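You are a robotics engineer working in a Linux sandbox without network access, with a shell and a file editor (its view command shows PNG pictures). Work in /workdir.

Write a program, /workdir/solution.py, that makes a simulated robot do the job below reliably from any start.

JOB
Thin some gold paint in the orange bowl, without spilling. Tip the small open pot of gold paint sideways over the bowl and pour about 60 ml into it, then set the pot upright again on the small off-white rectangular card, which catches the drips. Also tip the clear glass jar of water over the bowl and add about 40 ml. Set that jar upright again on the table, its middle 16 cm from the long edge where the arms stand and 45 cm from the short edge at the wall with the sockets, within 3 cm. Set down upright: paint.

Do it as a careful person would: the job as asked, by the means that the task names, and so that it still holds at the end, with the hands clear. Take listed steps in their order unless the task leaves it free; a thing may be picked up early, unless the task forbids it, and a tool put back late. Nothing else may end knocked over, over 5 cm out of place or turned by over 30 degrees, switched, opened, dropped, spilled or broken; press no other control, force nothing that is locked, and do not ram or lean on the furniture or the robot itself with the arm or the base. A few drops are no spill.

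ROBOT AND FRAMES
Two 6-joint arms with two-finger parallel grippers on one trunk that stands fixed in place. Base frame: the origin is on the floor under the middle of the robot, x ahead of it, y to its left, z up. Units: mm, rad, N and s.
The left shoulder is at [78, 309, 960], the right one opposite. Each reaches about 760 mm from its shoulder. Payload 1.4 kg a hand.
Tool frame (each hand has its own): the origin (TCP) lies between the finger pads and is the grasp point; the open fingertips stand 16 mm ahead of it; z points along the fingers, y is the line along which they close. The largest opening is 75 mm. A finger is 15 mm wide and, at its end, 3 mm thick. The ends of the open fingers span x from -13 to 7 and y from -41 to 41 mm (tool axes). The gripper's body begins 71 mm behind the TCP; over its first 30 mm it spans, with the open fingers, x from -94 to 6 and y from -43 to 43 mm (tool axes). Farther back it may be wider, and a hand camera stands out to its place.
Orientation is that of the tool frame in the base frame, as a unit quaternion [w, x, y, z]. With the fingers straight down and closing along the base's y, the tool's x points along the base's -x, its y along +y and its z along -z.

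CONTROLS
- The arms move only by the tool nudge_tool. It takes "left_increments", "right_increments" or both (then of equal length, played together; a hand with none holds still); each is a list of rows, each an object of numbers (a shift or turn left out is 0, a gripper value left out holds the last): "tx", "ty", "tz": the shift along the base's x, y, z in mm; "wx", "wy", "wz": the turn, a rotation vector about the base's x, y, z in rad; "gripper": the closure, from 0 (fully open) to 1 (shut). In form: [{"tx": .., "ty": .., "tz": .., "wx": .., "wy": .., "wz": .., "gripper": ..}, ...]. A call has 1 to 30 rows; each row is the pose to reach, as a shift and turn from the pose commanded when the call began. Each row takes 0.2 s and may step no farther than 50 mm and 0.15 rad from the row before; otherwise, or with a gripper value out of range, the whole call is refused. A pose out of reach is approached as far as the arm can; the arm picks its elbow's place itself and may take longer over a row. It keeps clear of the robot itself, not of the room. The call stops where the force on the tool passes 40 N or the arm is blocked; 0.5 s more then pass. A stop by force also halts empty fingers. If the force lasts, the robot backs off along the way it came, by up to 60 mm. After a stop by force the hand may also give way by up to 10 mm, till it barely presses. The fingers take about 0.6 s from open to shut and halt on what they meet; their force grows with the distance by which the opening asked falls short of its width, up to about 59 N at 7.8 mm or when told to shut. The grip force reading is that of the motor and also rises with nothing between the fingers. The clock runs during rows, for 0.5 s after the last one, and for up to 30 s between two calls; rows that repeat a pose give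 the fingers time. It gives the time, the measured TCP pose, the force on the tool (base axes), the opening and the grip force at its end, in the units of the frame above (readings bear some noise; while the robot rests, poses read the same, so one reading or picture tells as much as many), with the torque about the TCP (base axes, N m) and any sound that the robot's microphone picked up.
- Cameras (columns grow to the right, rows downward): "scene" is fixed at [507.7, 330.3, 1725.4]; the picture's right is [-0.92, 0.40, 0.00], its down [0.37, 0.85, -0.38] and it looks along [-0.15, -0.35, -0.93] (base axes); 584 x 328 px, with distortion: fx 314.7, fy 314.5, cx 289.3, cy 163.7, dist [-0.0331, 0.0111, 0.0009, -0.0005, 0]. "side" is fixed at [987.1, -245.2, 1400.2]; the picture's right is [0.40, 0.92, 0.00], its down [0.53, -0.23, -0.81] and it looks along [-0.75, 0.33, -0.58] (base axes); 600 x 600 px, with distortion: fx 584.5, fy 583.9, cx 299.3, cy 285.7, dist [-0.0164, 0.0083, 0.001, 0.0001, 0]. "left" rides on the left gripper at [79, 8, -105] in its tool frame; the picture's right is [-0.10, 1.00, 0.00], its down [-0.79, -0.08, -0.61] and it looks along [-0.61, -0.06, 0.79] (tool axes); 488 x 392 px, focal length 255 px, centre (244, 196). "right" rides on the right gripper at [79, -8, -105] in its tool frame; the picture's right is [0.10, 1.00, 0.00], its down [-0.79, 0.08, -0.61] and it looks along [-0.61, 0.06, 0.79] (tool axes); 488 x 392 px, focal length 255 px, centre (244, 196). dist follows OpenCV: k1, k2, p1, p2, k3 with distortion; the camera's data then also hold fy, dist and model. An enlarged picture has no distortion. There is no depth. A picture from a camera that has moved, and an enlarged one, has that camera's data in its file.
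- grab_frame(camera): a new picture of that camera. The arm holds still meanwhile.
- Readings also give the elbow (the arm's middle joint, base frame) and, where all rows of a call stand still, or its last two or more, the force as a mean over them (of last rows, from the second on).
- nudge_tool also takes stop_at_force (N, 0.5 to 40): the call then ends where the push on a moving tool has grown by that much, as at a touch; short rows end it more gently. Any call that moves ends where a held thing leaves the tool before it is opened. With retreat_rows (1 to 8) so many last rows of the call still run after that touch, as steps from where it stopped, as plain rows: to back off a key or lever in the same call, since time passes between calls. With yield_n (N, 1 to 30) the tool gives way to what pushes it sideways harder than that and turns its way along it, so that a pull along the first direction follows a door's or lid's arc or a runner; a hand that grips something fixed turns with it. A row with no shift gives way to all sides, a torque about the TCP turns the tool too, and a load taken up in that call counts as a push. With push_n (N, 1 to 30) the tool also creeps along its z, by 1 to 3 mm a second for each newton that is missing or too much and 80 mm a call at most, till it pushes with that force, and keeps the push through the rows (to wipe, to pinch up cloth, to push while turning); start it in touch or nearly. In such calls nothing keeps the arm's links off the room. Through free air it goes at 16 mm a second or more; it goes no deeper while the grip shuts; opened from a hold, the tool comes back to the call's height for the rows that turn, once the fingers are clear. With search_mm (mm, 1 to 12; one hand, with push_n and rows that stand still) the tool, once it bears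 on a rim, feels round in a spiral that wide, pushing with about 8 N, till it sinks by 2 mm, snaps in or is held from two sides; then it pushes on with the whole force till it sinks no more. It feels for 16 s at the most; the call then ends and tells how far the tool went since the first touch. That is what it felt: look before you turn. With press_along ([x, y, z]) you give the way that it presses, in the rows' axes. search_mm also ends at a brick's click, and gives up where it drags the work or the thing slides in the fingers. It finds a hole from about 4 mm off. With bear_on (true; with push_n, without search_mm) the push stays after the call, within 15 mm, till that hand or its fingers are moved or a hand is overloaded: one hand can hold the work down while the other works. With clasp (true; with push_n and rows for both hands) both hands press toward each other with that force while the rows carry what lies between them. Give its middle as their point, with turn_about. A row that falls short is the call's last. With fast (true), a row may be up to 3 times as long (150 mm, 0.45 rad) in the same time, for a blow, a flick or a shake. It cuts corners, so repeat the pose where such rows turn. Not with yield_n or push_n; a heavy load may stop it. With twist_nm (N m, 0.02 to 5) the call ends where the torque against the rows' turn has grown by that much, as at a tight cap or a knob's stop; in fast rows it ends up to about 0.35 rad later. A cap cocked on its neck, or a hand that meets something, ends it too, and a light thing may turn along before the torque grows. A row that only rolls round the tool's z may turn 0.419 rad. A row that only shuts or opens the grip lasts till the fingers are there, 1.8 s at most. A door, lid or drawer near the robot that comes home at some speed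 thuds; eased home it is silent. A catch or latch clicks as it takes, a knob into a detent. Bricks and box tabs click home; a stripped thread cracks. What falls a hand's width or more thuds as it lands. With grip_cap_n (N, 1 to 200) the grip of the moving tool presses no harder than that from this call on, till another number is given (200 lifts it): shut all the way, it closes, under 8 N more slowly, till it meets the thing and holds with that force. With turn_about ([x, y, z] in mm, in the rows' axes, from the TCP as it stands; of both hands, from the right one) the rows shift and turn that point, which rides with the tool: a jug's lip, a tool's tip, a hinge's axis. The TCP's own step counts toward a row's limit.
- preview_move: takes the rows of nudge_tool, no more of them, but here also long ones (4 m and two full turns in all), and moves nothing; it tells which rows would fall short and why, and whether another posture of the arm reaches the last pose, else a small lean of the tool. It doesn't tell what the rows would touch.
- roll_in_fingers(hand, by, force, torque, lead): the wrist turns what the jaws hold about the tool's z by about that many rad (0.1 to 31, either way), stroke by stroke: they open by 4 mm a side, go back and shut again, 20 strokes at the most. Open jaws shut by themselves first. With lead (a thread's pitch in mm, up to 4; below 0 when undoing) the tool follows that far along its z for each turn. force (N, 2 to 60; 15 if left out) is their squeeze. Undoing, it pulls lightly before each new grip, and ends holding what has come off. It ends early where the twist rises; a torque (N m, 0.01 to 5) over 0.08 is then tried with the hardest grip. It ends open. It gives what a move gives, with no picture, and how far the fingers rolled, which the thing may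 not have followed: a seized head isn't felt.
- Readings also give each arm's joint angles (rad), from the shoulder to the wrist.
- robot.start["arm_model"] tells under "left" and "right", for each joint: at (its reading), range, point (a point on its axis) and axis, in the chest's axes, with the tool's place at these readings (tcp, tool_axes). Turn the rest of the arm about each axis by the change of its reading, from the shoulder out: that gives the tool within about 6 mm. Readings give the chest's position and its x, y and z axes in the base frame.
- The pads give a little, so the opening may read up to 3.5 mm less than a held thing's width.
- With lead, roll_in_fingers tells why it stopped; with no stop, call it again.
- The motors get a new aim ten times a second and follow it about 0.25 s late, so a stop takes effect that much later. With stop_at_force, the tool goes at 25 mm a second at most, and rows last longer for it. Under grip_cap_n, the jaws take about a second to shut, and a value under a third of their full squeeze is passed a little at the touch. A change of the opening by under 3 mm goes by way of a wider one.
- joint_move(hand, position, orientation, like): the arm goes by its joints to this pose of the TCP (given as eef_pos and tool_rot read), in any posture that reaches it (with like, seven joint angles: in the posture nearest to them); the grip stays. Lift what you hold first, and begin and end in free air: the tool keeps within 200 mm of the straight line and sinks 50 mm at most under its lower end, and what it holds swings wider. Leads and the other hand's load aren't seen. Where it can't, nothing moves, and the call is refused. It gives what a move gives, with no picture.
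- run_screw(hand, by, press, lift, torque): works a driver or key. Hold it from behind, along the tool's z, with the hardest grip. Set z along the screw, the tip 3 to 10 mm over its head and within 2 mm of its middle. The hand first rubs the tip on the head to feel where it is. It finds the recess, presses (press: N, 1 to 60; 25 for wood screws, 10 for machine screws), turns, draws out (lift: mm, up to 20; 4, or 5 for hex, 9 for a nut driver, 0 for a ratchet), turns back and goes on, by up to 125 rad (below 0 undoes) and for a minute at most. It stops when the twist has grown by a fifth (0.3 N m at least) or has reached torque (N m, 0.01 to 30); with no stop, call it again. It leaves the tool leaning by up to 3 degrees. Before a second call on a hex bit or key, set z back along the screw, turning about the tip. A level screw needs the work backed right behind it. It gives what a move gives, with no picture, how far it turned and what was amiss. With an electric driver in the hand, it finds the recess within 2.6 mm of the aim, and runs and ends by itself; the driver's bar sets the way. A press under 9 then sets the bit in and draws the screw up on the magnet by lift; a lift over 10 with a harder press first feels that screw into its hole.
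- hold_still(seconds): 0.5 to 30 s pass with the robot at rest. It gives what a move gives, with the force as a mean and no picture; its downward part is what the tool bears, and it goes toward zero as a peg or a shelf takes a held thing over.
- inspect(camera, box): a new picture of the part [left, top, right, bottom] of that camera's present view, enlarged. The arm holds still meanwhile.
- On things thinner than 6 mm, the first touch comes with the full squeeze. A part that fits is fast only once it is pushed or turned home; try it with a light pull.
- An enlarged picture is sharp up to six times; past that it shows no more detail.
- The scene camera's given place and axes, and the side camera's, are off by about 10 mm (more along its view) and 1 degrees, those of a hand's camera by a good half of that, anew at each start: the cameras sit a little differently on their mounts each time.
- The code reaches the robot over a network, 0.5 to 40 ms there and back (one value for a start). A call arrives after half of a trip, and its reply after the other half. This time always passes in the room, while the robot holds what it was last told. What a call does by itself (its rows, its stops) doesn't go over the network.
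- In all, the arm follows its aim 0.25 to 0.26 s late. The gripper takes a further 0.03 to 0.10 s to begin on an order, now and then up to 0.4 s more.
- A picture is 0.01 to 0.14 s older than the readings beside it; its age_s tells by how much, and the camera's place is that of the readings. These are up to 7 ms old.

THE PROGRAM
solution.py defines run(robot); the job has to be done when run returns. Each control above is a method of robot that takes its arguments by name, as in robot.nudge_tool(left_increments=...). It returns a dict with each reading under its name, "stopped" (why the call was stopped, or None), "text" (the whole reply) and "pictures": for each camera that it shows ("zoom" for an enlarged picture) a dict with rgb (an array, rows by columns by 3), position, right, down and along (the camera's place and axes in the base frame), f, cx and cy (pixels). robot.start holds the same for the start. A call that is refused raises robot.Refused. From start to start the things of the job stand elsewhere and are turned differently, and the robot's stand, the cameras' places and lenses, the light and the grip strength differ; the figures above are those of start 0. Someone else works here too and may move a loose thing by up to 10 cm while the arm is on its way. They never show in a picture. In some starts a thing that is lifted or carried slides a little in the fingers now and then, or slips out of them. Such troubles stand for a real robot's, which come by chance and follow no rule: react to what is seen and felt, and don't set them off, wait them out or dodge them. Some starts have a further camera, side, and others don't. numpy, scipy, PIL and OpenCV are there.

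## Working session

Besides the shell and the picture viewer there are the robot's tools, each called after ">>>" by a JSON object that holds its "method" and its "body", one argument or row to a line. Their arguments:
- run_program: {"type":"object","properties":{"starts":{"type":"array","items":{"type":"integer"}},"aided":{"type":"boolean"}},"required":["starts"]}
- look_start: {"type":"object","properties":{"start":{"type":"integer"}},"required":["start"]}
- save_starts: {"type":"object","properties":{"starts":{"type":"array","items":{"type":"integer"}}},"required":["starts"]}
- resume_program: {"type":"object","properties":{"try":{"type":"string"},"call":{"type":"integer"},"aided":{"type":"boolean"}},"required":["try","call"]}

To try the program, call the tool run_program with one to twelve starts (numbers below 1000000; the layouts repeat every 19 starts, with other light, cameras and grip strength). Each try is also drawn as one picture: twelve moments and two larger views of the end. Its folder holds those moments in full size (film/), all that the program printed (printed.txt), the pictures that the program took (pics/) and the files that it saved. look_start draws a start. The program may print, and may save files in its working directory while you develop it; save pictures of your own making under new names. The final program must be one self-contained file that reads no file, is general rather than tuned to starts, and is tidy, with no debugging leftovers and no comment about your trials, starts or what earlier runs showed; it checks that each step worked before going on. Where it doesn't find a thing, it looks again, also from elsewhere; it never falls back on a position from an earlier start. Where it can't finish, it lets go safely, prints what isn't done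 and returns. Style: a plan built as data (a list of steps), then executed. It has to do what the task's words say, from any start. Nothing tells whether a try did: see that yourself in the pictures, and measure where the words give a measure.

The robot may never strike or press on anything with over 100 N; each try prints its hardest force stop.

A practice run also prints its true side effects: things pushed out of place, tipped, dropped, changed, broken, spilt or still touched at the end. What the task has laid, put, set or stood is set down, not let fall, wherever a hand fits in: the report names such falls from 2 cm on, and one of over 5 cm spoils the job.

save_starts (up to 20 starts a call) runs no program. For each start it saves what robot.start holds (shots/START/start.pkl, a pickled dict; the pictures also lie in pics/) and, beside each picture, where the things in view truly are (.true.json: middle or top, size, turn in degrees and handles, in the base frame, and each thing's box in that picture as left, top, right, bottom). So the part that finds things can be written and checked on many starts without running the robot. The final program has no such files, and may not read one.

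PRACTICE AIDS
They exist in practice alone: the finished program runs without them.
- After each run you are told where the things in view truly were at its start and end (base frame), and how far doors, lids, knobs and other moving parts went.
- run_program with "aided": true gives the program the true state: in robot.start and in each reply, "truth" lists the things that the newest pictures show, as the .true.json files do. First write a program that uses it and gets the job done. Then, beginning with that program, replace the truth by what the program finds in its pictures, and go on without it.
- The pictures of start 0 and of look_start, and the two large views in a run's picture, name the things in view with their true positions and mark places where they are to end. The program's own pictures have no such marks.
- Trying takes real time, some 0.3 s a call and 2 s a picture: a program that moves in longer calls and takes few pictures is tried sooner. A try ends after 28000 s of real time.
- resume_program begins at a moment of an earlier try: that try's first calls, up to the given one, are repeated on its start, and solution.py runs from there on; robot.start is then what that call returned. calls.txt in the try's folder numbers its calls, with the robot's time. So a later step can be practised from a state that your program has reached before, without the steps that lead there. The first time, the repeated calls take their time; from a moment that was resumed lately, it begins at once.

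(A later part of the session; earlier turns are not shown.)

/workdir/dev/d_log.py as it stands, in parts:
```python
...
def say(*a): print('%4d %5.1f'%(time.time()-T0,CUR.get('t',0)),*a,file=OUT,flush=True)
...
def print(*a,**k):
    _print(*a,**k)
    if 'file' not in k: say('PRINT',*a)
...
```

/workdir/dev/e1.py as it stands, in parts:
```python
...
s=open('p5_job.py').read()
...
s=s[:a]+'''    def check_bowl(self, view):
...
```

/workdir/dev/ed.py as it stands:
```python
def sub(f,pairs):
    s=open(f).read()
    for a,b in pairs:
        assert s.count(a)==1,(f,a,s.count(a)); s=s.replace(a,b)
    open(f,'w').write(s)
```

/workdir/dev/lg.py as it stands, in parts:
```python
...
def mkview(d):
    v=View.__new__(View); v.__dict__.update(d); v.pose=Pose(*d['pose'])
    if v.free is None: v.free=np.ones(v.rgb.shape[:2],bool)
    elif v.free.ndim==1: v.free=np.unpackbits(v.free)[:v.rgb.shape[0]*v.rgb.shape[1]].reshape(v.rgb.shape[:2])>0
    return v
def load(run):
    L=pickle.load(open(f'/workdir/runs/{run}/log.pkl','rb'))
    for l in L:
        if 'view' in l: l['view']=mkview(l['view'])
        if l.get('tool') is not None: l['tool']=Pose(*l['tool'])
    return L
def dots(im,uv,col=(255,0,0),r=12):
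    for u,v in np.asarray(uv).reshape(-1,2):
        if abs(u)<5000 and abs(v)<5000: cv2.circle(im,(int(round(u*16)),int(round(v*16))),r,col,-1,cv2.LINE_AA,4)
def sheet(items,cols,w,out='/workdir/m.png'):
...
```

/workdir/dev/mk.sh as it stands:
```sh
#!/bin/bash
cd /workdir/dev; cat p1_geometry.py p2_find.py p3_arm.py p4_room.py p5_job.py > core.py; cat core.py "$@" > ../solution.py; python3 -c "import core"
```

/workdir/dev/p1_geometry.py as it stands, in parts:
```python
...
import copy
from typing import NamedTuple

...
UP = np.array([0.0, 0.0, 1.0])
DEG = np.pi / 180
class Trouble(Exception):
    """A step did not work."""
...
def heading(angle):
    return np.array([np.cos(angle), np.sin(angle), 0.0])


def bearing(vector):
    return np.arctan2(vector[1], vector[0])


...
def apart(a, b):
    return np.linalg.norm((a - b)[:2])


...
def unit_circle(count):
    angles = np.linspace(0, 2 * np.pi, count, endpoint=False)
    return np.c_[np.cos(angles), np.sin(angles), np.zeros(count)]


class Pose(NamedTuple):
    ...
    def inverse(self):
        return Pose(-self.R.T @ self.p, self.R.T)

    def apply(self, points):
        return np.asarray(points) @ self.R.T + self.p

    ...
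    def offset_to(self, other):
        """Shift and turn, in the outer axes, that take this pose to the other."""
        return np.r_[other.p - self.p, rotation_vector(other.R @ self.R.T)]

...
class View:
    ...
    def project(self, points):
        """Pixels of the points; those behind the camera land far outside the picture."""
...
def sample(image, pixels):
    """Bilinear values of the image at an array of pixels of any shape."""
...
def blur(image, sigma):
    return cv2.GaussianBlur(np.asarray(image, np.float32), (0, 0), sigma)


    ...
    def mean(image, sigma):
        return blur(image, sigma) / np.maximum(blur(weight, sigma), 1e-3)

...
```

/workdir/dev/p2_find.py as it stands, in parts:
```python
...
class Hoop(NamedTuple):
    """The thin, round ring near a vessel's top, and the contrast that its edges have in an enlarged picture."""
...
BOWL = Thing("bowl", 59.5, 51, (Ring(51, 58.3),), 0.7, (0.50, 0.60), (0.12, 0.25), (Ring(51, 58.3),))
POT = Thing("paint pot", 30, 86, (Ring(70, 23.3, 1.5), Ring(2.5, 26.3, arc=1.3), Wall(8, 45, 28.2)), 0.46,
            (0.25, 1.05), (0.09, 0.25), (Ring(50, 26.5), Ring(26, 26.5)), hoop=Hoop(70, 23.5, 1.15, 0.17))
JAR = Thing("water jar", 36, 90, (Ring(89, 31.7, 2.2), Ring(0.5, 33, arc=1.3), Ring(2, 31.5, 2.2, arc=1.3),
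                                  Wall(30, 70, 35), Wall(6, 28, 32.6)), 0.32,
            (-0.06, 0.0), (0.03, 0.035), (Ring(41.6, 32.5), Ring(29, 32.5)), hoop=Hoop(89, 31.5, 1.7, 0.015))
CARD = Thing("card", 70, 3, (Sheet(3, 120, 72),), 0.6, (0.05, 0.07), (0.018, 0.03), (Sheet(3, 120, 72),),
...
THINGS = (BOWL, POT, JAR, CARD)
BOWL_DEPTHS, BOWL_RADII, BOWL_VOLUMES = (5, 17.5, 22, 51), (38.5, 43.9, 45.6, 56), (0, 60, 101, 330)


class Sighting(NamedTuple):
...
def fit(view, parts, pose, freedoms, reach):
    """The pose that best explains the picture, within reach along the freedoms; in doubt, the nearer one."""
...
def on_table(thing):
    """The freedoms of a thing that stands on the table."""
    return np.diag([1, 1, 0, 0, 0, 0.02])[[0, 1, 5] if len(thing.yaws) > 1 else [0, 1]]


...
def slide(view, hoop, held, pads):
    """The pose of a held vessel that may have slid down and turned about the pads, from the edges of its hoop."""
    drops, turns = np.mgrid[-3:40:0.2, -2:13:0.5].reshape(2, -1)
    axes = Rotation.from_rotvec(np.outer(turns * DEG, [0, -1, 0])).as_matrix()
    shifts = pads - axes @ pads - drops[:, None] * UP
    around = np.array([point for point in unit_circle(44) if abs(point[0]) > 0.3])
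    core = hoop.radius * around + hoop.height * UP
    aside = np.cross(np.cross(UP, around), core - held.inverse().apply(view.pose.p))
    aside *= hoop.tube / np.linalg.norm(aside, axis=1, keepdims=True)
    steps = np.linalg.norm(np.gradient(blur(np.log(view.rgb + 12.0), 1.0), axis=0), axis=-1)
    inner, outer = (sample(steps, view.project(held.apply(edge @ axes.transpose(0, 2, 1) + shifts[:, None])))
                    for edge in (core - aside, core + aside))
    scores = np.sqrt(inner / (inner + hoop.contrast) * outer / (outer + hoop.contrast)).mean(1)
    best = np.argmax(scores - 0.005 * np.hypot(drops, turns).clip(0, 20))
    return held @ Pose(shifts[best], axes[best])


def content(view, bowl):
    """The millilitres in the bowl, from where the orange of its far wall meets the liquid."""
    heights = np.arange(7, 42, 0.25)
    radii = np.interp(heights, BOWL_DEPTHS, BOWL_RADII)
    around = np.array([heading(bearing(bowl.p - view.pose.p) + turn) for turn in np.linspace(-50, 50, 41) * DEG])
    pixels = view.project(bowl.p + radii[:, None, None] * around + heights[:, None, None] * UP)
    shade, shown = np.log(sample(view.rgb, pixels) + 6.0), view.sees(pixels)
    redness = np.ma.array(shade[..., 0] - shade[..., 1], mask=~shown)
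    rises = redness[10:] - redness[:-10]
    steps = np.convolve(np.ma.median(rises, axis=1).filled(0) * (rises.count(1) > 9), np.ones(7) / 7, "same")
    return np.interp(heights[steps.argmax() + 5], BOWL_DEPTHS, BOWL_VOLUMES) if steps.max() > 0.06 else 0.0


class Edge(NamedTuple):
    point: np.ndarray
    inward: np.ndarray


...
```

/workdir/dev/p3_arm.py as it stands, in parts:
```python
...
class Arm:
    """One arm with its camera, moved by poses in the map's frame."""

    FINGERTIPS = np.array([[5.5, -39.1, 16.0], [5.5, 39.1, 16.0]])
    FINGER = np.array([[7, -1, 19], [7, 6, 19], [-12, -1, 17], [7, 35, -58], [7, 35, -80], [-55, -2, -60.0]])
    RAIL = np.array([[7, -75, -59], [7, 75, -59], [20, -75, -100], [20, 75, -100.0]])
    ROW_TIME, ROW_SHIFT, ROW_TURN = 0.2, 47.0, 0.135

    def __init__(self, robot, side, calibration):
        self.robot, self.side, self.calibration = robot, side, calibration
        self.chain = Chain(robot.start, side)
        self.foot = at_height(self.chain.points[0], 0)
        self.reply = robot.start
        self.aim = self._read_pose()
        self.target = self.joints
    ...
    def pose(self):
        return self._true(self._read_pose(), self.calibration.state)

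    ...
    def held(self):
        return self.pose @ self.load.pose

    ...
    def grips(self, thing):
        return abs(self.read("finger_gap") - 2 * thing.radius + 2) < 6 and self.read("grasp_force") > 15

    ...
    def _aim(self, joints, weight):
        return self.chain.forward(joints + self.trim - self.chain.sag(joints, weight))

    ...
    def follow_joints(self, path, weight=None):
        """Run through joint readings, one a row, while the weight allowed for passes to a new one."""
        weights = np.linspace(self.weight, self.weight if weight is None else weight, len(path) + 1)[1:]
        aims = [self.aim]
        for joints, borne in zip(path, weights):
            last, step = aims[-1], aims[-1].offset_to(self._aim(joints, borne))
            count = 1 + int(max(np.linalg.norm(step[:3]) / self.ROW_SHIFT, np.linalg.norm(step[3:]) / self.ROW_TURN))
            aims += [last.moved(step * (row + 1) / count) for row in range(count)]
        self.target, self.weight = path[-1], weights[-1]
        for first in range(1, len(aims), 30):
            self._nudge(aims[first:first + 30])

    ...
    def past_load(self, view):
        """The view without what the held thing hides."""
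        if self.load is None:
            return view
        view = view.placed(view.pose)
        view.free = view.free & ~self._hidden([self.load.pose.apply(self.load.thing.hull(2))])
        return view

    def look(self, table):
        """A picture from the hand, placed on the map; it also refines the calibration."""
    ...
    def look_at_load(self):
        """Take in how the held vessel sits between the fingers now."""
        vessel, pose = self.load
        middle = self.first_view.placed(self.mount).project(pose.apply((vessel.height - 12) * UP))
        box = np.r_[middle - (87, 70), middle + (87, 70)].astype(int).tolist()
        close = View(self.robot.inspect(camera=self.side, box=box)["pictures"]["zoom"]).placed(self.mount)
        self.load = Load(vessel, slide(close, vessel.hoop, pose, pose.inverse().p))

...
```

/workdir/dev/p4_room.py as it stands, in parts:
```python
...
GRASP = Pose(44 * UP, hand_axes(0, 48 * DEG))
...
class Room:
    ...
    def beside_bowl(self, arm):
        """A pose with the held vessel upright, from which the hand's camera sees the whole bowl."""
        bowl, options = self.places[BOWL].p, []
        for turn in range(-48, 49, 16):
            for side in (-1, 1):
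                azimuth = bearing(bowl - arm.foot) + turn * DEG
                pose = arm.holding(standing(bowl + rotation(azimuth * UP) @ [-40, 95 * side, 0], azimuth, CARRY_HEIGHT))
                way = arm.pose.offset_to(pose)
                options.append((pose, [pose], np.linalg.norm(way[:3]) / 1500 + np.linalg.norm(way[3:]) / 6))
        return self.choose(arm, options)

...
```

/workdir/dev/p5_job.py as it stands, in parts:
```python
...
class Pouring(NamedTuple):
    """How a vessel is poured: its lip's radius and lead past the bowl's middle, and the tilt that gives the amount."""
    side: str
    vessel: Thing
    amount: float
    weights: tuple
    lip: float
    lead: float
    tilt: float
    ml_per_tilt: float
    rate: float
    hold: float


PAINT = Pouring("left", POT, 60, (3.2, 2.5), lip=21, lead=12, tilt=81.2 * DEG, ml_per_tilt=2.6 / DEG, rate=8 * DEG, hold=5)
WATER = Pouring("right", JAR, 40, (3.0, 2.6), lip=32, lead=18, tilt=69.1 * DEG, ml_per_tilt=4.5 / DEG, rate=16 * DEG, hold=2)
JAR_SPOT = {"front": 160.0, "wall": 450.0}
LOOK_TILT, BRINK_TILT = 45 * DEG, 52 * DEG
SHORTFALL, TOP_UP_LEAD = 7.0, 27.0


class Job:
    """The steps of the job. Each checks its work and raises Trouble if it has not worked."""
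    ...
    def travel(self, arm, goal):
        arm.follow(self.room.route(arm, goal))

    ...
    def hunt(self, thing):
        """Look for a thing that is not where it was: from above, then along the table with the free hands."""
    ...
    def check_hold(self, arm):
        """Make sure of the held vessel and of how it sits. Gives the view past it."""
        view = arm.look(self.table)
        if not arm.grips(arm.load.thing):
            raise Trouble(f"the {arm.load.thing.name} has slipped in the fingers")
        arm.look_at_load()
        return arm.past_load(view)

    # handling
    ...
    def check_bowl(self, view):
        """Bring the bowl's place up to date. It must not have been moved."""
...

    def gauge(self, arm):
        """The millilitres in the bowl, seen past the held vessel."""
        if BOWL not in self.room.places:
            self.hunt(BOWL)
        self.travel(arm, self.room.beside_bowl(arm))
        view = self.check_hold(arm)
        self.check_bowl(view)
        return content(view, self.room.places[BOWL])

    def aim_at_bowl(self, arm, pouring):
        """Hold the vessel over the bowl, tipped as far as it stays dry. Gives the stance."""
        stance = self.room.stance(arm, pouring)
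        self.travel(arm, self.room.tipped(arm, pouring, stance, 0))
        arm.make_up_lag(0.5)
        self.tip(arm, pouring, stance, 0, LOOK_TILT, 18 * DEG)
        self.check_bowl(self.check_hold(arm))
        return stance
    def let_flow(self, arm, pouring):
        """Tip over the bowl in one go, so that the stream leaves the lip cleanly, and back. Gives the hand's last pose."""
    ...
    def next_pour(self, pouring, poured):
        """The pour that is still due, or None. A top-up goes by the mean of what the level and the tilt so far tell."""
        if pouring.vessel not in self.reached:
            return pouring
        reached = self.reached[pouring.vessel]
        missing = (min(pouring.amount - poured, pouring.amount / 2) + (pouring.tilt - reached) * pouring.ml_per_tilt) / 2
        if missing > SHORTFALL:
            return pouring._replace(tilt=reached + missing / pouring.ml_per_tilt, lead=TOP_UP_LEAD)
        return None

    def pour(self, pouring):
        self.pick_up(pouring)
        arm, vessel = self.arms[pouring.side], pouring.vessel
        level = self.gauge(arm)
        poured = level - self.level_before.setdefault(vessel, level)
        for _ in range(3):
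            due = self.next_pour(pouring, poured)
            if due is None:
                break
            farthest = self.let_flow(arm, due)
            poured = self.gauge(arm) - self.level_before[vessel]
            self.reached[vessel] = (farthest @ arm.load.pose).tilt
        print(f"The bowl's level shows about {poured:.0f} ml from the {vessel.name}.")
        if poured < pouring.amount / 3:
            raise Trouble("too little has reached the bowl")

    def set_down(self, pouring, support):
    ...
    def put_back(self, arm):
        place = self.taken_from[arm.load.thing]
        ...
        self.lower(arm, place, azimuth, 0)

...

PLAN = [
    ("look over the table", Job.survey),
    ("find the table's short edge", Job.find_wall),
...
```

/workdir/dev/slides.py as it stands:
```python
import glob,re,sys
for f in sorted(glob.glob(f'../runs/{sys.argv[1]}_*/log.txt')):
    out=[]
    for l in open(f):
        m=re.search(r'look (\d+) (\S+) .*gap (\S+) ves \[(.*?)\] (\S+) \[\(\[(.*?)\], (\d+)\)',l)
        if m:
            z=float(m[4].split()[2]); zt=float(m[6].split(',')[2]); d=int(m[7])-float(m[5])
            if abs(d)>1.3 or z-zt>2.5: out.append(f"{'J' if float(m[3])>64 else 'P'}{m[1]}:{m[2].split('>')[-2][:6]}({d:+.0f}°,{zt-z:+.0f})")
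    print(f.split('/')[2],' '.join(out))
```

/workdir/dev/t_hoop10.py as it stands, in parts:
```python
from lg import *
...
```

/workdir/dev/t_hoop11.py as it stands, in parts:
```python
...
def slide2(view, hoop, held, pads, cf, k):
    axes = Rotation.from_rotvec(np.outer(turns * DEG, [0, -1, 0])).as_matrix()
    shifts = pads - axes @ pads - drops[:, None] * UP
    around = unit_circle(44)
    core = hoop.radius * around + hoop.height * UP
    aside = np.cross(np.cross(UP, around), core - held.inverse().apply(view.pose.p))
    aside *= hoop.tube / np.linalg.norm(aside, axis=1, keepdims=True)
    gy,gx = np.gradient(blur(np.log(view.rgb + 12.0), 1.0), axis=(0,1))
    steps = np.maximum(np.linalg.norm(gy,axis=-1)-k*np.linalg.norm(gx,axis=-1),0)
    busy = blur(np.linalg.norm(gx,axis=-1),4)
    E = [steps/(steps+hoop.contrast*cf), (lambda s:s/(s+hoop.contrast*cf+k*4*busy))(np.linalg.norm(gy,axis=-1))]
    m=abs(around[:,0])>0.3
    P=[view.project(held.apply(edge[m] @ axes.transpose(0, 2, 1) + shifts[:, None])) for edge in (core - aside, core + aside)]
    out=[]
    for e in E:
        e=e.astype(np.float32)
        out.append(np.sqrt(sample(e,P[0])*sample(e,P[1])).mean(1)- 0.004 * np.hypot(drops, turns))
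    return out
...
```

```bash
cd /workdir/dev; cp -r /workdir/dev /workdir/dev_bak2 2>/dev/null; cat > e6.py <<'EOF'
from ed import sub
sub('p2_find.py',[
("""    steps = np.linalg.norm(np.gradient(blur(np.log(view.rgb + 12.0), 1.0), axis=0), axis=-1)
""","""    down, across = np.linalg.norm(np.gradient(blur(np.log(view.rgb + 12.0), 1.0), axis=(0, 1)), axis=-1)
    steps = np.maximum(down - 0.7 * across, 0)
"""),
("0.005 * np.hypot(drops, turns).clip(0, 20)","0.004 * np.hypot(drops, turns)"),
("Hoop(70, 23.5, 1.15, 0.17)","Hoop(70, 23.5, 1.15, 0.135)"),
("Hoop(89, 31.5, 1.7, 0.015)","Hoop(89, 31.5, 1.7, 0.012)"),
("def content(view, bowl):","def bowl_content(view, bowl):"),
("""class Edge(NamedTuple):""",'''def jar_content(view, held):
    """The millilitres in the upright jar, from the line that the water draws on its wall."""
    heights = np.arange(18, 48, 0.25)
    around = unit_circle(72)
    nearness = around @ heading(bearing(view.pose.p - held.p))
    around, outward = around[abs(nearness) > 0.5], -np.sign(nearness[abs(nearness) > 0.5, None]) * [0, 1.5]
    pixels = view.project(held.apply(heights[:, None] * UP)[:, None] + JAR_BORE * around)
    shade = blur(np.log(view.rgb + 12.0), 0.6)
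    inside, outside = sample(shade, pixels - outward), sample(shade, pixels + outward)
    step = np.linalg.norm(inside - outside, axis=-1)
    clutter = np.linalg.norm(inside - np.median(inside, 1, keepdims=True), axis=-1)
    return np.pi * JAR_BORE ** 2 * heights[(step / (step + 2 * clutter + 0.03)).mean(1).argmax()] / 1000


class Edge(NamedTuple):'''),
("(0, 60, 101, 330)\n","(0, 60, 101, 330)\nJAR_BORE = 32.5\n"),
])
sub('p3_arm.py',[
("ROW_TIME, ROW_SHIFT, ROW_TURN = 0.2, 47.0, 0.135","ROW_TIME, ROW_SHIFT, ROW_TURN, ROW_BEND = 0.2, 47.0, 0.135, 0.12"),
("""        aims = [self.aim]
        for joints, borne in zip(path, weights):
            last, step = aims[-1], aims[-1].offset_to(self._aim(joints, borne))
            count = 1 + int(max(np.linalg.norm(step[:3]) / self.ROW_SHIFT, np.linalg.norm(step[3:]) / self.ROW_TURN))
""","""        bends = np.abs(np.diff([self.target, *path], axis=0))[:, :3].max(1)
        aims = [self.aim]
        for joints, borne, bend in zip(path, weights, bends):
            last, step = aims[-1], aims[-1].offset_to(self._aim(joints, borne))
            shift, turn = np.linalg.norm(step.reshape(2, 3), axis=1)
            count = 1 + int(max(shift / self.ROW_SHIFT, turn / self.ROW_TURN, bend / self.ROW_BEND))
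"""),
("(vessel.height - 12) * UP","(vessel.hoop.height - 14) * UP"),
])
sub('p4_room.py',[
("""                options.append((pose, [pose], np.linalg.norm(way[:3]) / 1500 + np.linalg.norm(way[3:]) / 6))
""","""                price = np.linalg.norm(way[:3]) / 1500 + np.linalg.norm(way[3:]) / 6 + apart(pose.p, arm.foot) / 600
                options.append((pose, [pose], price))
"""),
])
sub('p5_job.py',[
("""    hold: float


PAINT = Pouring("left", POT, 60, (3.2, 2.5), lip=21, lead=12, tilt=81.2 * DEG, ml_per_tilt=2.6 / DEG, rate=8 * DEG, hold=5)
WATER = Pouring("right", JAR, 40, (3.0, 2.6), lip=32, lead=18, tilt=69.1 * DEG, ml_per_tilt=4.5 / DEG, rate=16 * DEG, hold=2)
""","""    hold: float
    gauge: Callable


"""),
("SHORTFALL, TOP_UP_LEAD = 7.0, 27.0\n","TOP_UP_LEAD = 27.0\nHIGHEST_HOLD = GRASP.p[2] + 13\n"),
("""        if not arm.grips(arm.load.thing):
            raise Trouble(f"the {arm.load.thing.name} has slipped in the fingers")
        arm.look_at_load()
        return arm.past_load(view)
""","""        if arm.grips(arm.load.thing):
            arm.look_at_load()
        if not self.holds_well(arm):
            raise Trouble(f"the {arm.load.thing.name} has slipped in the fingers")
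        return arm.past_load(view)

    @staticmethod
    def holds_well(arm):
        return arm.grips(arm.load.thing) and arm.load.pose.inverse().p[2] < HIGHEST_HOLD
"""),
('''    def gauge(self, arm):
        """The millilitres in the bowl, seen past the held vessel."""
        if BOWL not in self.room.places:
            self.hunt(BOWL)
        self.travel(arm, self.room.beside_bowl(arm))
        view = self.check_hold(arm)
        self.check_bowl(view)
        return content(view, self.room.places[BOWL])
''','''    def gauge_bowl(self, arm):
        """The millilitres in the bowl, seen past the held vessel."""
        self.travel(arm, self.room.beside_bowl(arm))
        view = self.check_hold(arm)
        return bowl_content(view, fit(view, BOWL.parts, self.room.places[BOWL], on_table(BOWL), 6).pose)

    def gauge_jar(self, arm):
        """The millilitres in the held jar, counted below zero, so that they rise with a pour as the bowl's do."""
        view = arm.look(self.table)
        self.check_hold(arm)
        return -jar_content(view, arm.held)
'''),
("if missing > SHORTFALL:","if missing > pouring.amount / 8:"),
("""        level = self.gauge(arm)
        poured = level - self.level_before.setdefault(vessel, level)
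        for _ in range(3):
            due = self.next_pour(pouring, poured)
            if due is None:
                break
            farthest = self.let_flow(arm, due)
            poured = self.gauge(arm) - self.level_before[vessel]
            self.reached[vessel] = (farthest @ arm.load.pose).tilt
        print(f"The bowl's level shows about {poured:.0f} ml from the {vessel.name}.")
        if poured < pouring.amount / 3:
            raise Trouble("too little has reached the bowl")
""","""        if BOWL not in self.room.places:
            self.hunt(BOWL)
        level = pouring.gauge(self, arm)
        poured = level - self.level_before.setdefault(vessel, level)
        for _ in range(4):
            due = self.next_pour(pouring, poured)
            if due is None:
                print(f"The level shows about {poured:.0f} ml poured from the {vessel.name}.")
                return
            farthest = self.let_flow(arm, due)
            poured = pouring.gauge(self, arm) - self.level_before[vessel]
            self.reached[vessel] = (farthest @ arm.load.pose).tilt
        raise Trouble("too little has reached the bowl")
"""),
("""                if not arm.grips(arm.load.thing):
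                    self.put_back(arm)""","""                if not self.holds_well(arm):
                    self.put_back(arm)"""),
("""PLAN = [
""","""PAINT = Pouring("left", POT, amount=60, weights=(3.2, 2.5), lip=21, lead=12, tilt=81.2 * DEG, ml_per_tilt=2.6 / DEG,
                rate=8 * DEG, hold=5, gauge=Job.gauge_bowl)
WATER = Pouring("right", JAR, amount=40, weights=(3.0, 2.6), lip=32, lead=18, tilt=69.1 * DEG, ml_per_tilt=4.5 / DEG,
                rate=16 * DEG, hold=2, gauge=Job.gauge_jar)
PLAN = [
"""),
])
sub('p1_geometry.py',[("from typing import NamedTuple","from typing import Callable, NamedTuple")])
EOF
python3 e6.py; cat > x_content.py <<'EOF'
_content=bowl_content
def bowl_content(view,bowl):
    r=_content(view,bowl); say('  CONTENT %.1f'%r); return r
_jcontent=jar_content
def jar_content(view,held):
    r=_jcontent(view,held); say('  CONTENT jar %.1f'%r,'tilt %.1f'%(held.tilt/DEG)); return r
EOF
./mk.sh d_log.py x_content.py; sed -i 's/0.005 \* np.hypot(drops, turns).clip(0, 20)/0.004 * np.hypot(drops, turns)/' t_hoop10.py; python3 t_hoop10.py; python3 slides.py 017; python3 slides.py 018; python3 - <<'EOF'
from lg import *
D=pickle.load(open('wl.pkl','rb'))
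print([round(jar_content(mkview(v),Pose(*h)),1) for t,v,h in D])
EOF
```

```text
start41 {'p': np.float64(0.4), 'w': np.float64(0.25)} 
start43 {'p': np.float64(0.27), 'w': np.float64(0.21)}  p20(2.2 1.5 s0.61 m0.51@8) w32(1.8 4.0 s0.51 m0.37@13) w51(-1.0 -1.5 s0.35 m0.21@5)
start49 {'p': np.float64(0.4), 'w': np.float64(0.16)}  p20(0.8 3.0 s0.63 m0.57@17) w41(1.0 3.5 s0.78 m0.44@39)
start54 {'p': np.float64(0.37), 'w': np.float64(0.22)}  p20(1.8 3.0 s0.59 m0.37@17) p22(-0.4 4.0 s0.60 m0.50@16) w36(2.4 3.0 s0.72 m0.40@20)
start62 {'p': np.float64(0.47), 'w': np.float64(0.1)}  w40(0.0 0.0 s0.51 m0.10@36)
start72 {'p': np.float64(0.26), 'w': np.float64(0.16)}  p24(-1.2 8.5 s0.57 m0.37@16) w53(0.8 1.5 s0.53 m0.27@36)
start42 {'p': np.float64(0.34), 'w': np.float64(0.14)} 
start44 {'p': np.float64(0.39), 'w': np.float64(0.11)} 
start46 {'p': np.float64(0.37), 'w': np.float64(0.34)}  w38(30.2 -0.5 s0.72 m0.42@-2)
start48 {'p': np.float64(0.28), 'w': np.float64(0.24)} 
start52 {'p': np.float64(0.55)} 
start53 {'p': np.float64(0.31), 'w': np.float64(0.13)}  p23(1.4 3.5 s0.67 m0.59@10)
0.12273358199999862
017_start41 
017_start43 P19:set_do(+4°,-3) J31:pick_u(+2°,-3)
017_start49 P19:set_do(+2°,+2)
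017_start54 P19:set_do(+2°,-1) P21:set_do(+2°,+0) J35:aim_at(-3°,-2)
017_start62 
017_start72 J52:gauge(-2°,-2)
018_start42 
018_start44 
018_start46 J37:pick_u(+1°,-33) J39:gauge(+5°,-37) J41:aim_at(+3°,-28) J43:gauge(+8°,-37) J45:aim_at(+7°,-28)
018_start48 J37:gauge(-0°,-3)
018_start52 
018_start53 P19:gauge(+4°,-29) P22:gauge(+3°,-2)
[np.float64(138.5), np.float64(99.5), np.float64(135.2), np.float64(92.9), np.float64(84.6), np.float64(138.5), np.float64(97.1), np.float64(136.1), np.float64(97.9), np.float64(138.5), np.float64(95.4), np.float64(137.7), np.float64(93.7), np.float64(139.4), np.float64(119.5), np.float64(97.9), np.float64(137.7), np.float64(110.3), np.float64(96.2), np.float64(87.1), np.float64(137.7), np.float64(119.5), np.float64(96.2), np.float64(136.1), np.float64(114.5), np.float64(94.6)]
```

```bash
cd /workdir/dev; python3 - <<'EOF'
from ed import sub
sub('p5_job.py',[("""        view = arm.look(self.table)
        self.check_hold(arm)
        return -jar_content(view, arm.held)
""","""        view = self.check_hold(arm)
        return -jar_content(view, arm.held)
""")])
EOF
./mk.sh d_log.py x_content.py
```

```text
(no output)
```

>>> {"method": "run_program", "body": {
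  "starts": [46,53,44,133,134,136],
  "aided": true
}}

```text
start 46: the program ran to its end; ended at 247 s after 111 calls; force stops 0; side effects: none; picture: runs/019_start46/film.png
truly, at the start (base frame, mm): poster paint jar middle [471.0, 97.0, 793.0], turned -179.0 degrees; bead bowl middle [325.0, -58.0, 775.0], turned -77.0 degrees; cardboard gift tag middle [448.0, 259.0, 751.0], turned 61.0 degrees; rinsing jar middle [329.0, -213.0, 795.0], turned 155.0 degrees; craft table front top [395.0, 70.0, 750.0], turned -90.0 degrees; lid middle [330.0, 220.0, 757.0], turned -90.0 degrees; glue gun stand middle [643.0, -143.0, 766.0], turned to -0.0 degrees (shut 0.0, open 135.0); glue gun switch middle [675.0, -228.0, 839.0], slid to -0.0 (shut 0.0, open 9.0); loaded glue stick middle [703.0, -237.0, 868.0], turned 124.0 degrees; glue gun middle [681.0, -204.0, 778.0], turned 124.0 degrees; plain cardboard petal middle [604.0, 575.0, 751.0], turned -76.0 degrees; glue gun trigger middle [689.0, -217.0, 794.0], turned to -0.0 degrees (shut 0.0, open 16.0)
truly, at the end (base frame, mm): poster paint jar middle [448.0, 259.0, 795.0], turned -165.0 degrees; bead bowl middle [325.0, -58.0, 775.0], turned -77.0 degrees; cardboard gift tag middle [448.0, 259.0, 751.0], turned 61.0 degrees; rinsing jar middle [431.0, -235.0, 795.0], turned 121.0 degrees; craft table front top [395.0, 70.0, 750.0], turned -90.0 degrees; lid middle [330.0, 220.0, 757.0], turned -90.0 degrees; socket switch middle [602.0, -658.0, 920.0], turned to 0.0 degrees (shut 0.0, open 16.0)
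truly, parts that move: glue gun stand turns from 0 (shut) to 135 (open) degrees: -0 at the start, -0 to -0 on the way, -0 at the end; glue gun switch slides from 0 (shut) to 9 (open) mm: -0 at the start, -0 to -0 on the way, -0 at the end; glue gun trigger turns from 0 (shut) to 16 (open) degrees: -0 at the start, -0 to -0 on the way, -0 at the end; socket switch turns from 0 (shut) to 16 (open) degrees: 0 at the start, 0 to 0 on the way, 0 at the end
The level shows about 62 ml poured from the paint pot.
The level shows about 45 ml poured from the water jar.
Done.

start 53: the program ran to its end; ended at 250 s after 112 calls; force stops 0; side effects: none; picture: runs/019_start53/film.png
truly, at the start (base frame, mm): poster paint jar middle [512.0, 52.0, 793.0], turned -5.0 degrees; bead bowl middle [512.0, -87.0, 775.0], turned -69.0 degrees; cardboard gift tag middle [472.0, 263.0, 751.0], turned 0.0 degrees; rinsing jar middle [410.0, -266.0, 795.0], turned 162.0 degrees; craft table front top [445.0, 20.0, 750.0], turned -90.0 degrees; lid middle [380.0, 170.0, 757.0], turned -90.0 degrees
truly, at the end (base frame, mm): poster paint jar middle [471.0, 261.0, 795.0], turned 38.0 degrees; bead bowl middle [512.0, -87.0, 775.0], turned -69.0 degrees; cardboard gift tag middle [472.0, 263.0, 751.0], turned 0.0 degrees; rinsing jar middle [482.0, -282.0, 795.0], turned 131.0 degrees; craft table front top [445.0, 20.0, 750.0], turned -90.0 degrees
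truly, parts that move: glue gun trigger turns from 0 (shut) to 16 (open) degrees: -0 at the start, -0 to -0 on the way, -0 at the end; glue gun stand turns from 0 (shut) to 135 (open) degrees: -0 at the start, -0 to -0 on the way, -0 at the end; socket switch turns from 0 (shut) to 16 (open) degrees: 0 at the start, 0 to 0 on the way, 0 at the end; glue gun switch slides from 0 (shut) to 9 (open) mm: -0 at the start, -0 to -0 on the way, -0 at the end
The level shows about 71 ml poured from the paint pot.
The level shows about 41 ml poured from the water jar.
Done.

start 44: the program ran to its end; ended at 252 s after 112 calls; force stops 0; side effects: none; picture: runs/019_start44/film.png
truly, at the start (base frame, mm): poster paint jar middle [517.0, 79.0, 793.0], turned 90.0 degrees; bead bowl middle [487.0, -78.0, 775.0], turned 52.0 degrees; cardboard gift tag middle [467.0, 225.0, 751.0], turned -46.0 degrees; rinsing jar middle [358.0, -275.0, 795.0], turned 144.0 degrees; craft table front top [395.0, 70.0, 750.0], turned -90.0 degrees; lid middle [330.0, 220.0, 757.0], turned -90.0 degrees; plain cardboard petal middle [604.0, 575.0, 751.0], turned -76.0 degrees; glue gun stand middle [643.0, -143.0, 766.0], turned to -0.0 degrees (shut 0.0, open 135.0)
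truly, at the end (base frame, mm): poster paint jar middle [466.0, 225.0, 795.0], turned 114.0 degrees; bead bowl middle [487.0, -78.0, 775.0], turned 52.0 degrees; cardboard gift tag middle [467.0, 225.0, 751.0], turned -46.0 degrees; rinsing jar middle [431.0, -234.0, 795.0], turned 109.0 degrees; craft table front top [395.0, 70.0, 750.0], turned -90.0 degrees; lid middle [330.0, 220.0, 757.0], turned -90.0 degrees; socket switch middle [602.0, -658.0, 920.0], turned to 0.0 degrees (shut 0.0, open 16.0)
truly, parts that move: glue gun stand turns from 0 (shut) to 135 (open) degrees: -0 at the start, -0 to -0 on the way, -0 at the end; socket switch turns from 0 (shut) to 16 (open) degrees: 0 at the start, 0 to 0 on the way, 0 at the end; glue gun switch slides from 0 (shut) to 9 (open) mm: -0 at the start, -0 to -0 on the way, -0 at the end; glue gun trigger turns from 0 (shut) to 16 (open) degrees: -0 at the start, -0 to -0 on the way, -0 at the end
The level shows about 62 ml poured from the paint pot.
The level shows about 38 ml poured from the water jar.
Done.

start 133: the program ran to its end; ended at 252 s after 111 calls; force stops 0; side effects: none; picture: runs/019_start133/film.png
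truly, at the start (base frame, mm): poster paint jar middle [506.0, 75.0, 793.0], turned 27.0 degrees; bead bowl middle [372.0, -78.0, 775.0], turned 0.0 degrees; cardboard gift tag middle [535.0, 270.0, 751.0], turned -113.0 degrees; rinsing jar middle [373.0, -270.0, 795.0], turned -104.0 degrees; craft table front top [445.0, 20.0, 750.0], turned -90.0 degrees; lid middle [380.0, 170.0, 757.0], turned -90.0 degrees
truly, at the end (base frame, mm): poster paint jar middle [539.0, 269.0, 795.0], turned 51.0 degrees; bead bowl middle [372.0, -78.0, 775.0], turned 0.0 degrees; cardboard gift tag middle [535.0, 270.0, 751.0], turned -113.0 degrees; rinsing jar middle [481.0, -282.0, 795.0], turned -147.0 degrees; craft table front top [445.0, 20.0, 750.0], turned -90.0 degrees; lid middle [380.0, 170.0, 757.0], turned -90.0 degrees
truly, parts that move: glue gun switch slides from 0 (shut) to 9 (open) mm: -0 at the start, -0 to -0 on the way, -0 at the end; glue gun trigger turns from 0 (shut) to 16 (open) degrees: -0 at the start, -0 to -0 on the way, -0 at the end; socket switch turns from 0 (shut) to 16 (open) degrees: 0 at the start, 0 to 0 on the way, 0 at the end; glue gun stand turns from 0 (shut) to 135 (open) degrees: -0 at the start, -0 to -0 on the way, -0 at the end
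The level shows about 62 ml poured from the paint pot.
The level shows about 37 ml poured from the water jar.
Done.

start 134: the program ran to its end; ended at 255 s after 112 calls; force stops 0; side effects: none; picture: runs/019_start134/film.png
truly, at the start (base frame, mm): poster paint jar middle [568.0, 73.0, 793.0], turned 158.0 degrees; bead bowl middle [535.0, -65.0, 775.0], turned 96.0 degrees; cardboard gift tag middle [574.0, 214.0, 751.0], turned 110.0 degrees; rinsing jar middle [410.0, -217.0, 795.0], turned 32.0 degrees; craft table front top [495.0, 70.0, 750.0], turned -90.0 degrees; lid middle [430.0, 220.0, 757.0], turned -90.0 degrees
truly, at the end (base frame, mm): poster paint jar middle [574.0, 210.0, 795.0], turned -179.0 degrees; bead bowl middle [535.0, -65.0, 775.0], turned 96.0 degrees; cardboard gift tag middle [574.0, 214.0, 751.0], turned 110.0 degrees; rinsing jar middle [532.0, -233.0, 795.0], turned 18.0 degrees; craft table front top [495.0, 70.0, 750.0], turned -90.0 degrees; lid middle [430.0, 220.0, 757.0], turned -90.0 degrees
truly, parts that move: socket switch turns from 0 (shut) to 16 (open) degrees: 0 at the start, 0 to 0 on the way, 0 at the end; glue gun trigger turns from 0 (shut) to 16 (open) degrees: -0 at the start, -0 to -0 on the way, -0 at the end; glue gun stand turns from 0 (shut) to 135 (open) degrees: -0 at the start, -0 to -0 on the way, -0 at the end; glue gun switch slides from 0 (shut) to 9 (open) mm: -0 at the start, -0 to -0 on the way, -0 at the end
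The level shows about 69 ml poured from the paint pot.
The level shows about 41 ml poured from the water jar.
Done.

start 136: the program ran to its end; ended at 251 s after 112 calls; force stops 0; side effects: none; picture: runs/019_start136/film.png
truly, at the start (base frame, mm): poster paint jar middle [504.0, 88.0, 793.0], turned 29.0 degrees; bead bowl middle [514.0, -149.0, 775.0], turned 27.0 degrees; cardboard gift tag middle [543.0, 256.0, 751.0], turned 110.0 degrees; rinsing jar middle [382.0, -245.0, 795.0], turned -88.0 degrees; craft table front top [445.0, 20.0, 750.0], turned -90.0 degrees; lid middle [380.0, 170.0, 757.0], turned -90.0 degrees
truly, at the end (base frame, mm): poster paint jar middle [544.0, 254.0, 795.0], turned 49.0 degrees; bead bowl middle [514.0, -149.0, 775.0], turned 27.0 degrees; cardboard gift tag middle [543.0, 256.0, 751.0], turned 110.0 degrees; rinsing jar middle [480.0, -289.0, 795.0], turned -112.0 degrees; craft table front top [445.0, 20.0, 750.0], turned -90.0 degrees; lid middle [380.0, 170.0, 757.0], turned -90.0 degrees
truly, parts that move: socket switch turns from 0 (shut) to 16 (open) degrees: 0 at the start, 0 to 0 on the way, 0 at the end; glue gun trigger turns from 0 (shut) to 16 (open) degrees: -0 at the start, -0 to -0 on the way, -0 at the end; glue gun stand turns from 0 (shut) to 135 (open) degrees: -0 at the start, -0 to -0 on the way, -0 at the end; glue gun switch slides from 0 (shut) to 9 (open) mm: -0 at the start, -0 to -0 on the way, -0 at the end
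The level shows about 58 ml poured from the paint pot.
The level shows about 41 ml poured from the water jar.
Done.
```

```bash
cd /workdir/dev; for s in 46 53 44 133 134 136; do echo == $s; grep -E "POURED|CONTENT|stance|PRINT|HUNT|STOPPED|SOUND" ../runs/019_start$s/log.txt | cut -c1-160; grep SLIDE ../runs/019_start$s/log.txt | awk '{printf "%s/%s ", $5,$7}'; echo; done; python3 slides.py 019
```

```text
== 46
 307  90.9   CONTENT 0.0
 307  90.9   stance [-77. -45.] radial -53
 441 124.8   POURED paint pot asked 81.2 got 81.1
 454 127.7   CONTENT 62.3
 454 127.7 PRINT The level shows about 62 ml poured from the paint pot.
 589 192.4   CONTENT jar 136.1 tilt 1.2
 590 192.4   stance [55.1 45. ] radial 43
 720 221.8   POURED water jar asked 69.1 got 68.5
 727 221.8   CONTENT jar 91.3 tilt 1.6
 727 221.8 PRINT The level shows about 45 ml poured from the water jar.
 767 247.1 PRINT Done.
-0.6/0.5 -0.0/-0.0 -0.0/-0.0 -0.0/-0.0 -0.0/-0.0 -0.0/-0.0 -0.0/-0.0 -1.2/0.5 -0.0/-0.0 -0.0/-0.0 -0.0/-0.0 -0.0/3.0 -0.2/-0.5 
== 53
 277  90.4   CONTENT 0.0
 278  90.4   stance [-76.4 -45. ] radial -40
 407 125.4   POURED paint pot asked 81.2 got 81.2
 423 128.8   CONTENT 71.4
 423 128.8 PRINT The level shows about 71 ml poured from the paint pot.
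 555 195.0   CONTENT jar 136.9 tilt 1.7
 556 195.0   stance [ 12.5 -45. ] radial 25
 693 224.9   POURED water jar asked 69.1 got 68.8
 700 224.9   CONTENT jar 96.2 tilt 1.2
 700 224.9 PRINT The level shows about 41 ml poured from the water jar.
 741 250.2 PRINT Done.
-0.0/0.5 -0.0/0.0 -0.0/0.0 -0.0/0.0 -0.2/0.0 1.0/1.5 1.8/3.0 -0.6/-0.0 -0.0/-0.0 -0.2/-0.0 -0.2/-0.0 0.6/2.5 -0.0/0.0 
== 44
 310  92.2   CONTENT 0.0
 311  92.2   stance [-5.5 45. ] radial -41
 448 126.0   POURED paint pot asked 81.2 got 80.8
 465 129.2   CONTENT 62.3
 465 129.2 PRINT The level shows about 62 ml poured from the paint pot.
 598 195.7   CONTENT jar 136.1 tilt 1.1
 599 195.7   stance [ 16.1 -45. ] radial 28
 738 226.2   POURED water jar asked 69.1 got 69.1
 746 226.2   CONTENT jar 97.9 tilt 2.1
 746 226.2 PRINT The level shows about 38 ml poured from the water jar.
 787 251.6 PRINT Done.
0.4/0.5 -0.0/-0.0 -0.0/-0.0 -0.0/-0.0 -0.0/-0.0 -0.0/-0.0 -0.0/-0.0 -0.2/0.0 0.2/0.0 -0.2/0.0 -0.0/0.0 0.2/0.0 -0.2/0.0 
== 133
 306  92.7   CONTENT 0.0
 306  92.7   stance [-74.6 -45. ] radial -51
 447 127.9   POURED paint pot asked 81.2 got 81.2
 460 130.8   CONTENT 62.3
 460 130.8 PRINT The level shows about 62 ml poured from the paint pot.
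 595 197.0   CONTENT jar 138.5 tilt 1.4
 596 197.0   stance [49.7 45. ] radial 38
 729 226.8   POURED water jar asked 69.1 got 68.3
 737 226.8   CONTENT jar 102.0 tilt 1.1
 737 226.8 PRINT The level shows about 37 ml poured from the water jar.
 776 252.1 PRINT Done.
-2.2/0.5 -0.0/0.0 -0.0/0.0 -0.0/0.0 -0.2/0.0 -0.2/0.0 -0.0/0.0 -1.6/-0.0 -0.0/-0.0 -0.2/-0.0 -0.0/-0.5 0.2/0.5 -0.0/-0.0 
== 134
 291  90.7   CONTENT 0.0
 292  90.7   stance [-73. -45.] radial -37
 439 126.4   POURED paint pot asked 81.2 got 81.0
 456 129.8   CONTENT 69.1
 456 129.8 PRINT The level shows about 69 ml poured from the paint pot.
 598 198.6   CONTENT jar 141.0 tilt 1.7
 599 198.6   stance [51.1 45. ] radial 27
 744 229.8   POURED water jar asked 69.1 got 68.9
 752 229.8   CONTENT jar 100.4 tilt 2.2
 752 229.8 PRINT The level shows about 41 ml poured from the water jar.
 795 255.2 PRINT Done.
0.4/0.5 -0.0/-0.0 -0.0/-0.0 -0.0/-0.0 -0.2/-0.0 -0.0/-0.5 -0.2/0.5 0.4/0.0 -0.0/0.0 -0.0/0.0 -0.0/0.0 0.2/0.0 -0.0/0.5 
== 136
 286  94.2   CONTENT 0.0
 289  94.2   stance [-19.7  63. ] radial -44
 505 129.9   POURED paint pot asked 81.2 got 81.3
 519 134.1   CONTENT 57.6
 519 134.1 PRINT The level shows about 58 ml poured from the paint pot.
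 665 197.8   CONTENT jar 142.7 tilt 1.6
 665 197.8   stance [31.8 45. ] radial 20
 777 226.7   POURED water jar asked 69.1 got 68.8
 784 226.7   CONTENT jar 101.2 tilt 2.1
 784 226.7 PRINT The level shows about 41 ml poured from the water jar.
 844 250.7 PRINT Done.
-0.4/0.5 -0.0/0.0 -0.0/0.0 -0.0/0.0 -0.2/0.0 -0.0/0.0 -0.2/0.0 -0.0/0.0 -0.0/0.0 -0.0/0.0 -0.2/-0.5 0.2/0.5 -0.0/0.0 
019_start133 P11:pick_u(+1°,-3) P15:aim_at(+1°,-6) P19:set_do(+1°,-3) J31:pick_u(-0°,-3) J33:gauge_(-0°,-3) J35:aim_at(+0°,-4) J37:gauge_(-0°,-3) J39:set_do(+0°,-3)
019_start134 
019_start136 
019_start44 
019_start46 J35:aim_at(+0°,-4) J37:gauge_(+0°,-3)
019_start53 P21:set_do(+4°,-2)
```

View /workdir/runs/019_start53/film.png

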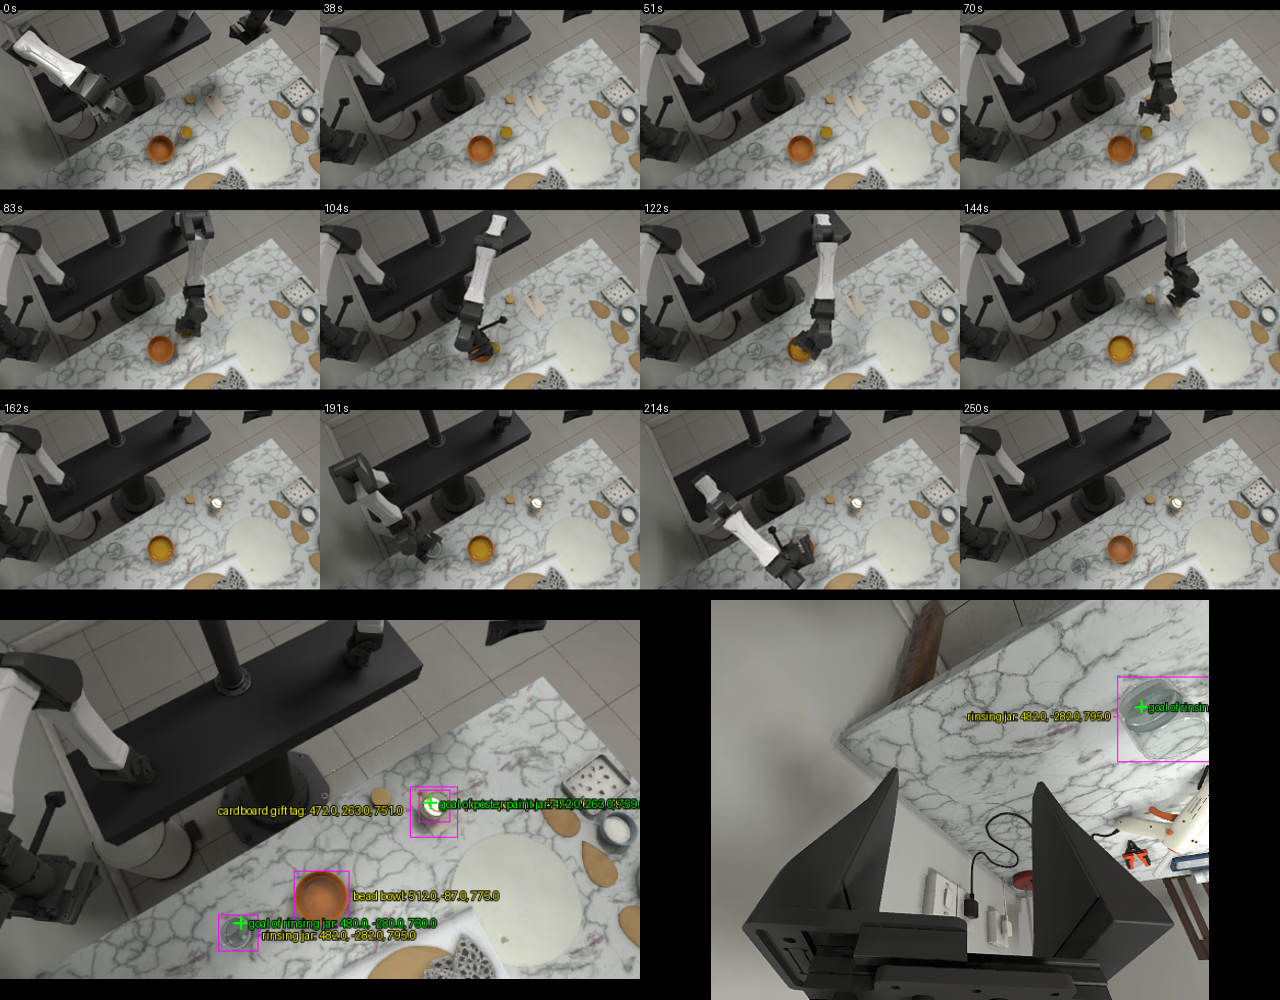

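```bash
cd /workdir/dev; cat t_pv.py; echo ======; cat t_jl.py
```

```text
from lg import *
import sys
items=[]
for run in sys.argv[1:]:
    L=load(run); pick=[i for i,l in enumerate(L) if l.get('tool') is not None and l['load'] and ('pour' in l['tag']) and 'pick_up' not in l['tag']]
    for i in pick[-8:]:
        items.append((f'{run[9:]} {i}',L[i]['view'].rgb.copy()))
sheet(items,4,400)
======
from lg import *
import sys
items=[]
for run in sys.argv[1:]:
    L=load(run)
    J=[i for i,l in enumerate(L) if l['side']=='right' and l['load'] and l['tag'].endswith('gauge>check_hold')]
    for i in (J[0],J[-1]):
        l=L[i]; v=l['view']; r=L[i+1]; h0=Pose(*r['load'][1]); h=slide(r['view'],JAR.hoop,h0,h0.inverse().p); held=l['tool']@h
        heights=np.arange(60,-6,-0.125); eye=held.inverse().apply(v.pose.p)
        around=np.array([heading(bearing(eye)+t) for t in np.linspace(-75,75,130)*DEG])
        im=sample(v.rgb,v.project(held.apply(33*around+heights[:,None,None]*UP))).copy()
        for h in range(0,60,5): im[int((60-h)*8),:(14 if h%10==0 else 7)]=(255,0,0); im[int((60-h)*8),-7:]=(255,0,0)
        items.append((f'{run[9:]} {held.tilt/DEG:.1f}',im))
sheet(items,12,130)
```

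```bash
cd /workdir/dev; cat > t_pc.py <<'EOF'
from lg import *
import sys,glob
items=[]
for f in sorted(sum([glob.glob(f'../runs/{a}_*') for a in sys.argv[1:]],[])):
    run=f.split('/')[-1]; L=load(run); out=[]
    G=[l for l in L if l['side']=='left' and l['load'] and 'gauge' in l['tag'] and l['tag']!='rim'][-1:]
    T=[l for l in L if l['side']=='right' and l['tag'].startswith('find_bowl')][-1:]
    for l in G+T:
        v=l['view']; s=fit(v,BOWL.parts,Pose(*l['places']['bowl']),on_table(BOWL),9)
        s3=fit(v,BOWL.parts,s.pose,np.eye(6)[:3],4.5)
        c=bowl_content(v,s.pose); out.append('%.0f (3d %.0f dz %.1f el %.0f)'%(c,bowl_content(v,s3.pose),s3.pose.p[2]-750,np.arctan2(v.pose.p[2]-767,apart(v.pose.p,s.pose.p))/DEG))
        px=v.project(s.pose.p+30*UP).astype(int); x0,y0=np.maximum(px-(95,70),0); im=cv2.resize(v.rgb[y0:y0+140,x0:x0+190],None,fx=2,fy=2,interpolation=cv2.INTER_CUBIC)
        dots(im,(v.project(s.pose.p+17.5*UP+43.9*unit_circle(24))-(x0,y0)+0.5)*2-0.5,(0,0,255),20)
        dots(im,(v.project(s.pose.p+51*UP+58.3*unit_circle(24))-(x0,y0)+0.5)*2-0.5,(0,255,0),20)
        items.append((f'{run[9:]} {c:.0f}',im))
    print(run,out)
sheet(items[:16],4,380)
EOF
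python3 t_pc.py 019; cp ../m.png ../m1.png; python3 t_pc.py 017 018
```

```text
019_start133 ['67 (3d 71 dz 2.3 el 33)', '85 (3d 85 dz 0.0 el 55)']
019_start134 ['69 (3d 71 dz -1.5 el 34)', '76 (3d 80 dz -0.6 el 54)']
019_start136 ['59 (3d 59 dz -1.1 el 33)', '69 (3d 71 dz -0.2 el 55)']
019_start44 ['62 (3d 62 dz -0.2 el 33)', '71 (3d 71 dz -0.2 el 53)']
019_start46 ['67 (3d 74 dz 1.7 el 33)', '94 (3d 92 dz 1.2 el 53)']
019_start53 ['71 (3d 74 dz -0.2 el 34)', '83 (3d 83 dz 0.0 el 54)']
017_start41 ['69 (3d 69 dz -0.2 el 37)', '67 (3d 67 dz 0.0 el 55)']
017_start43 ['71 (3d 76 dz 1.2 el 34)', '90 (3d 96 dz 0.2 el 54)']
017_start49 ['71 (3d 71 dz -0.2 el 36)', '83 (3d 83 dz 0.0 el 53)']
017_start54 ['62 (3d 60 dz 0.2 el 32)', '83 (3d 87 dz -0.4 el 56)']
017_start62 ['76 (3d 76 dz 0.2 el 33)', '85 (3d 85 dz 0.1 el 55)']
017_start72 ['62 (3d 62 dz 0.4 el 33)', '85 (3d 85 dz 0.0 el 55)']
018_start42 ['65 (3d 65 dz 0.2 el 33)', '87 (3d 87 dz 0.0 el 55)']
018_start44 ['62 (3d 67 dz -0.4 el 33)', '65 (3d 59 dz 0.2 el 53)']
018_start46 ['71 (3d 65 dz 0.8 el 34)', '87 (3d 90 dz 0.2 el 53)']
018_start48 ['62 (3d 62 dz 1.7 el 33)', '78 (3d 78 dz 0.0 el 55)']
018_start52 []
018_start53 ['67 (3d 67 dz 0.0 el 35)', '76 (3d 76 dz 0.0 el 54)']
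```

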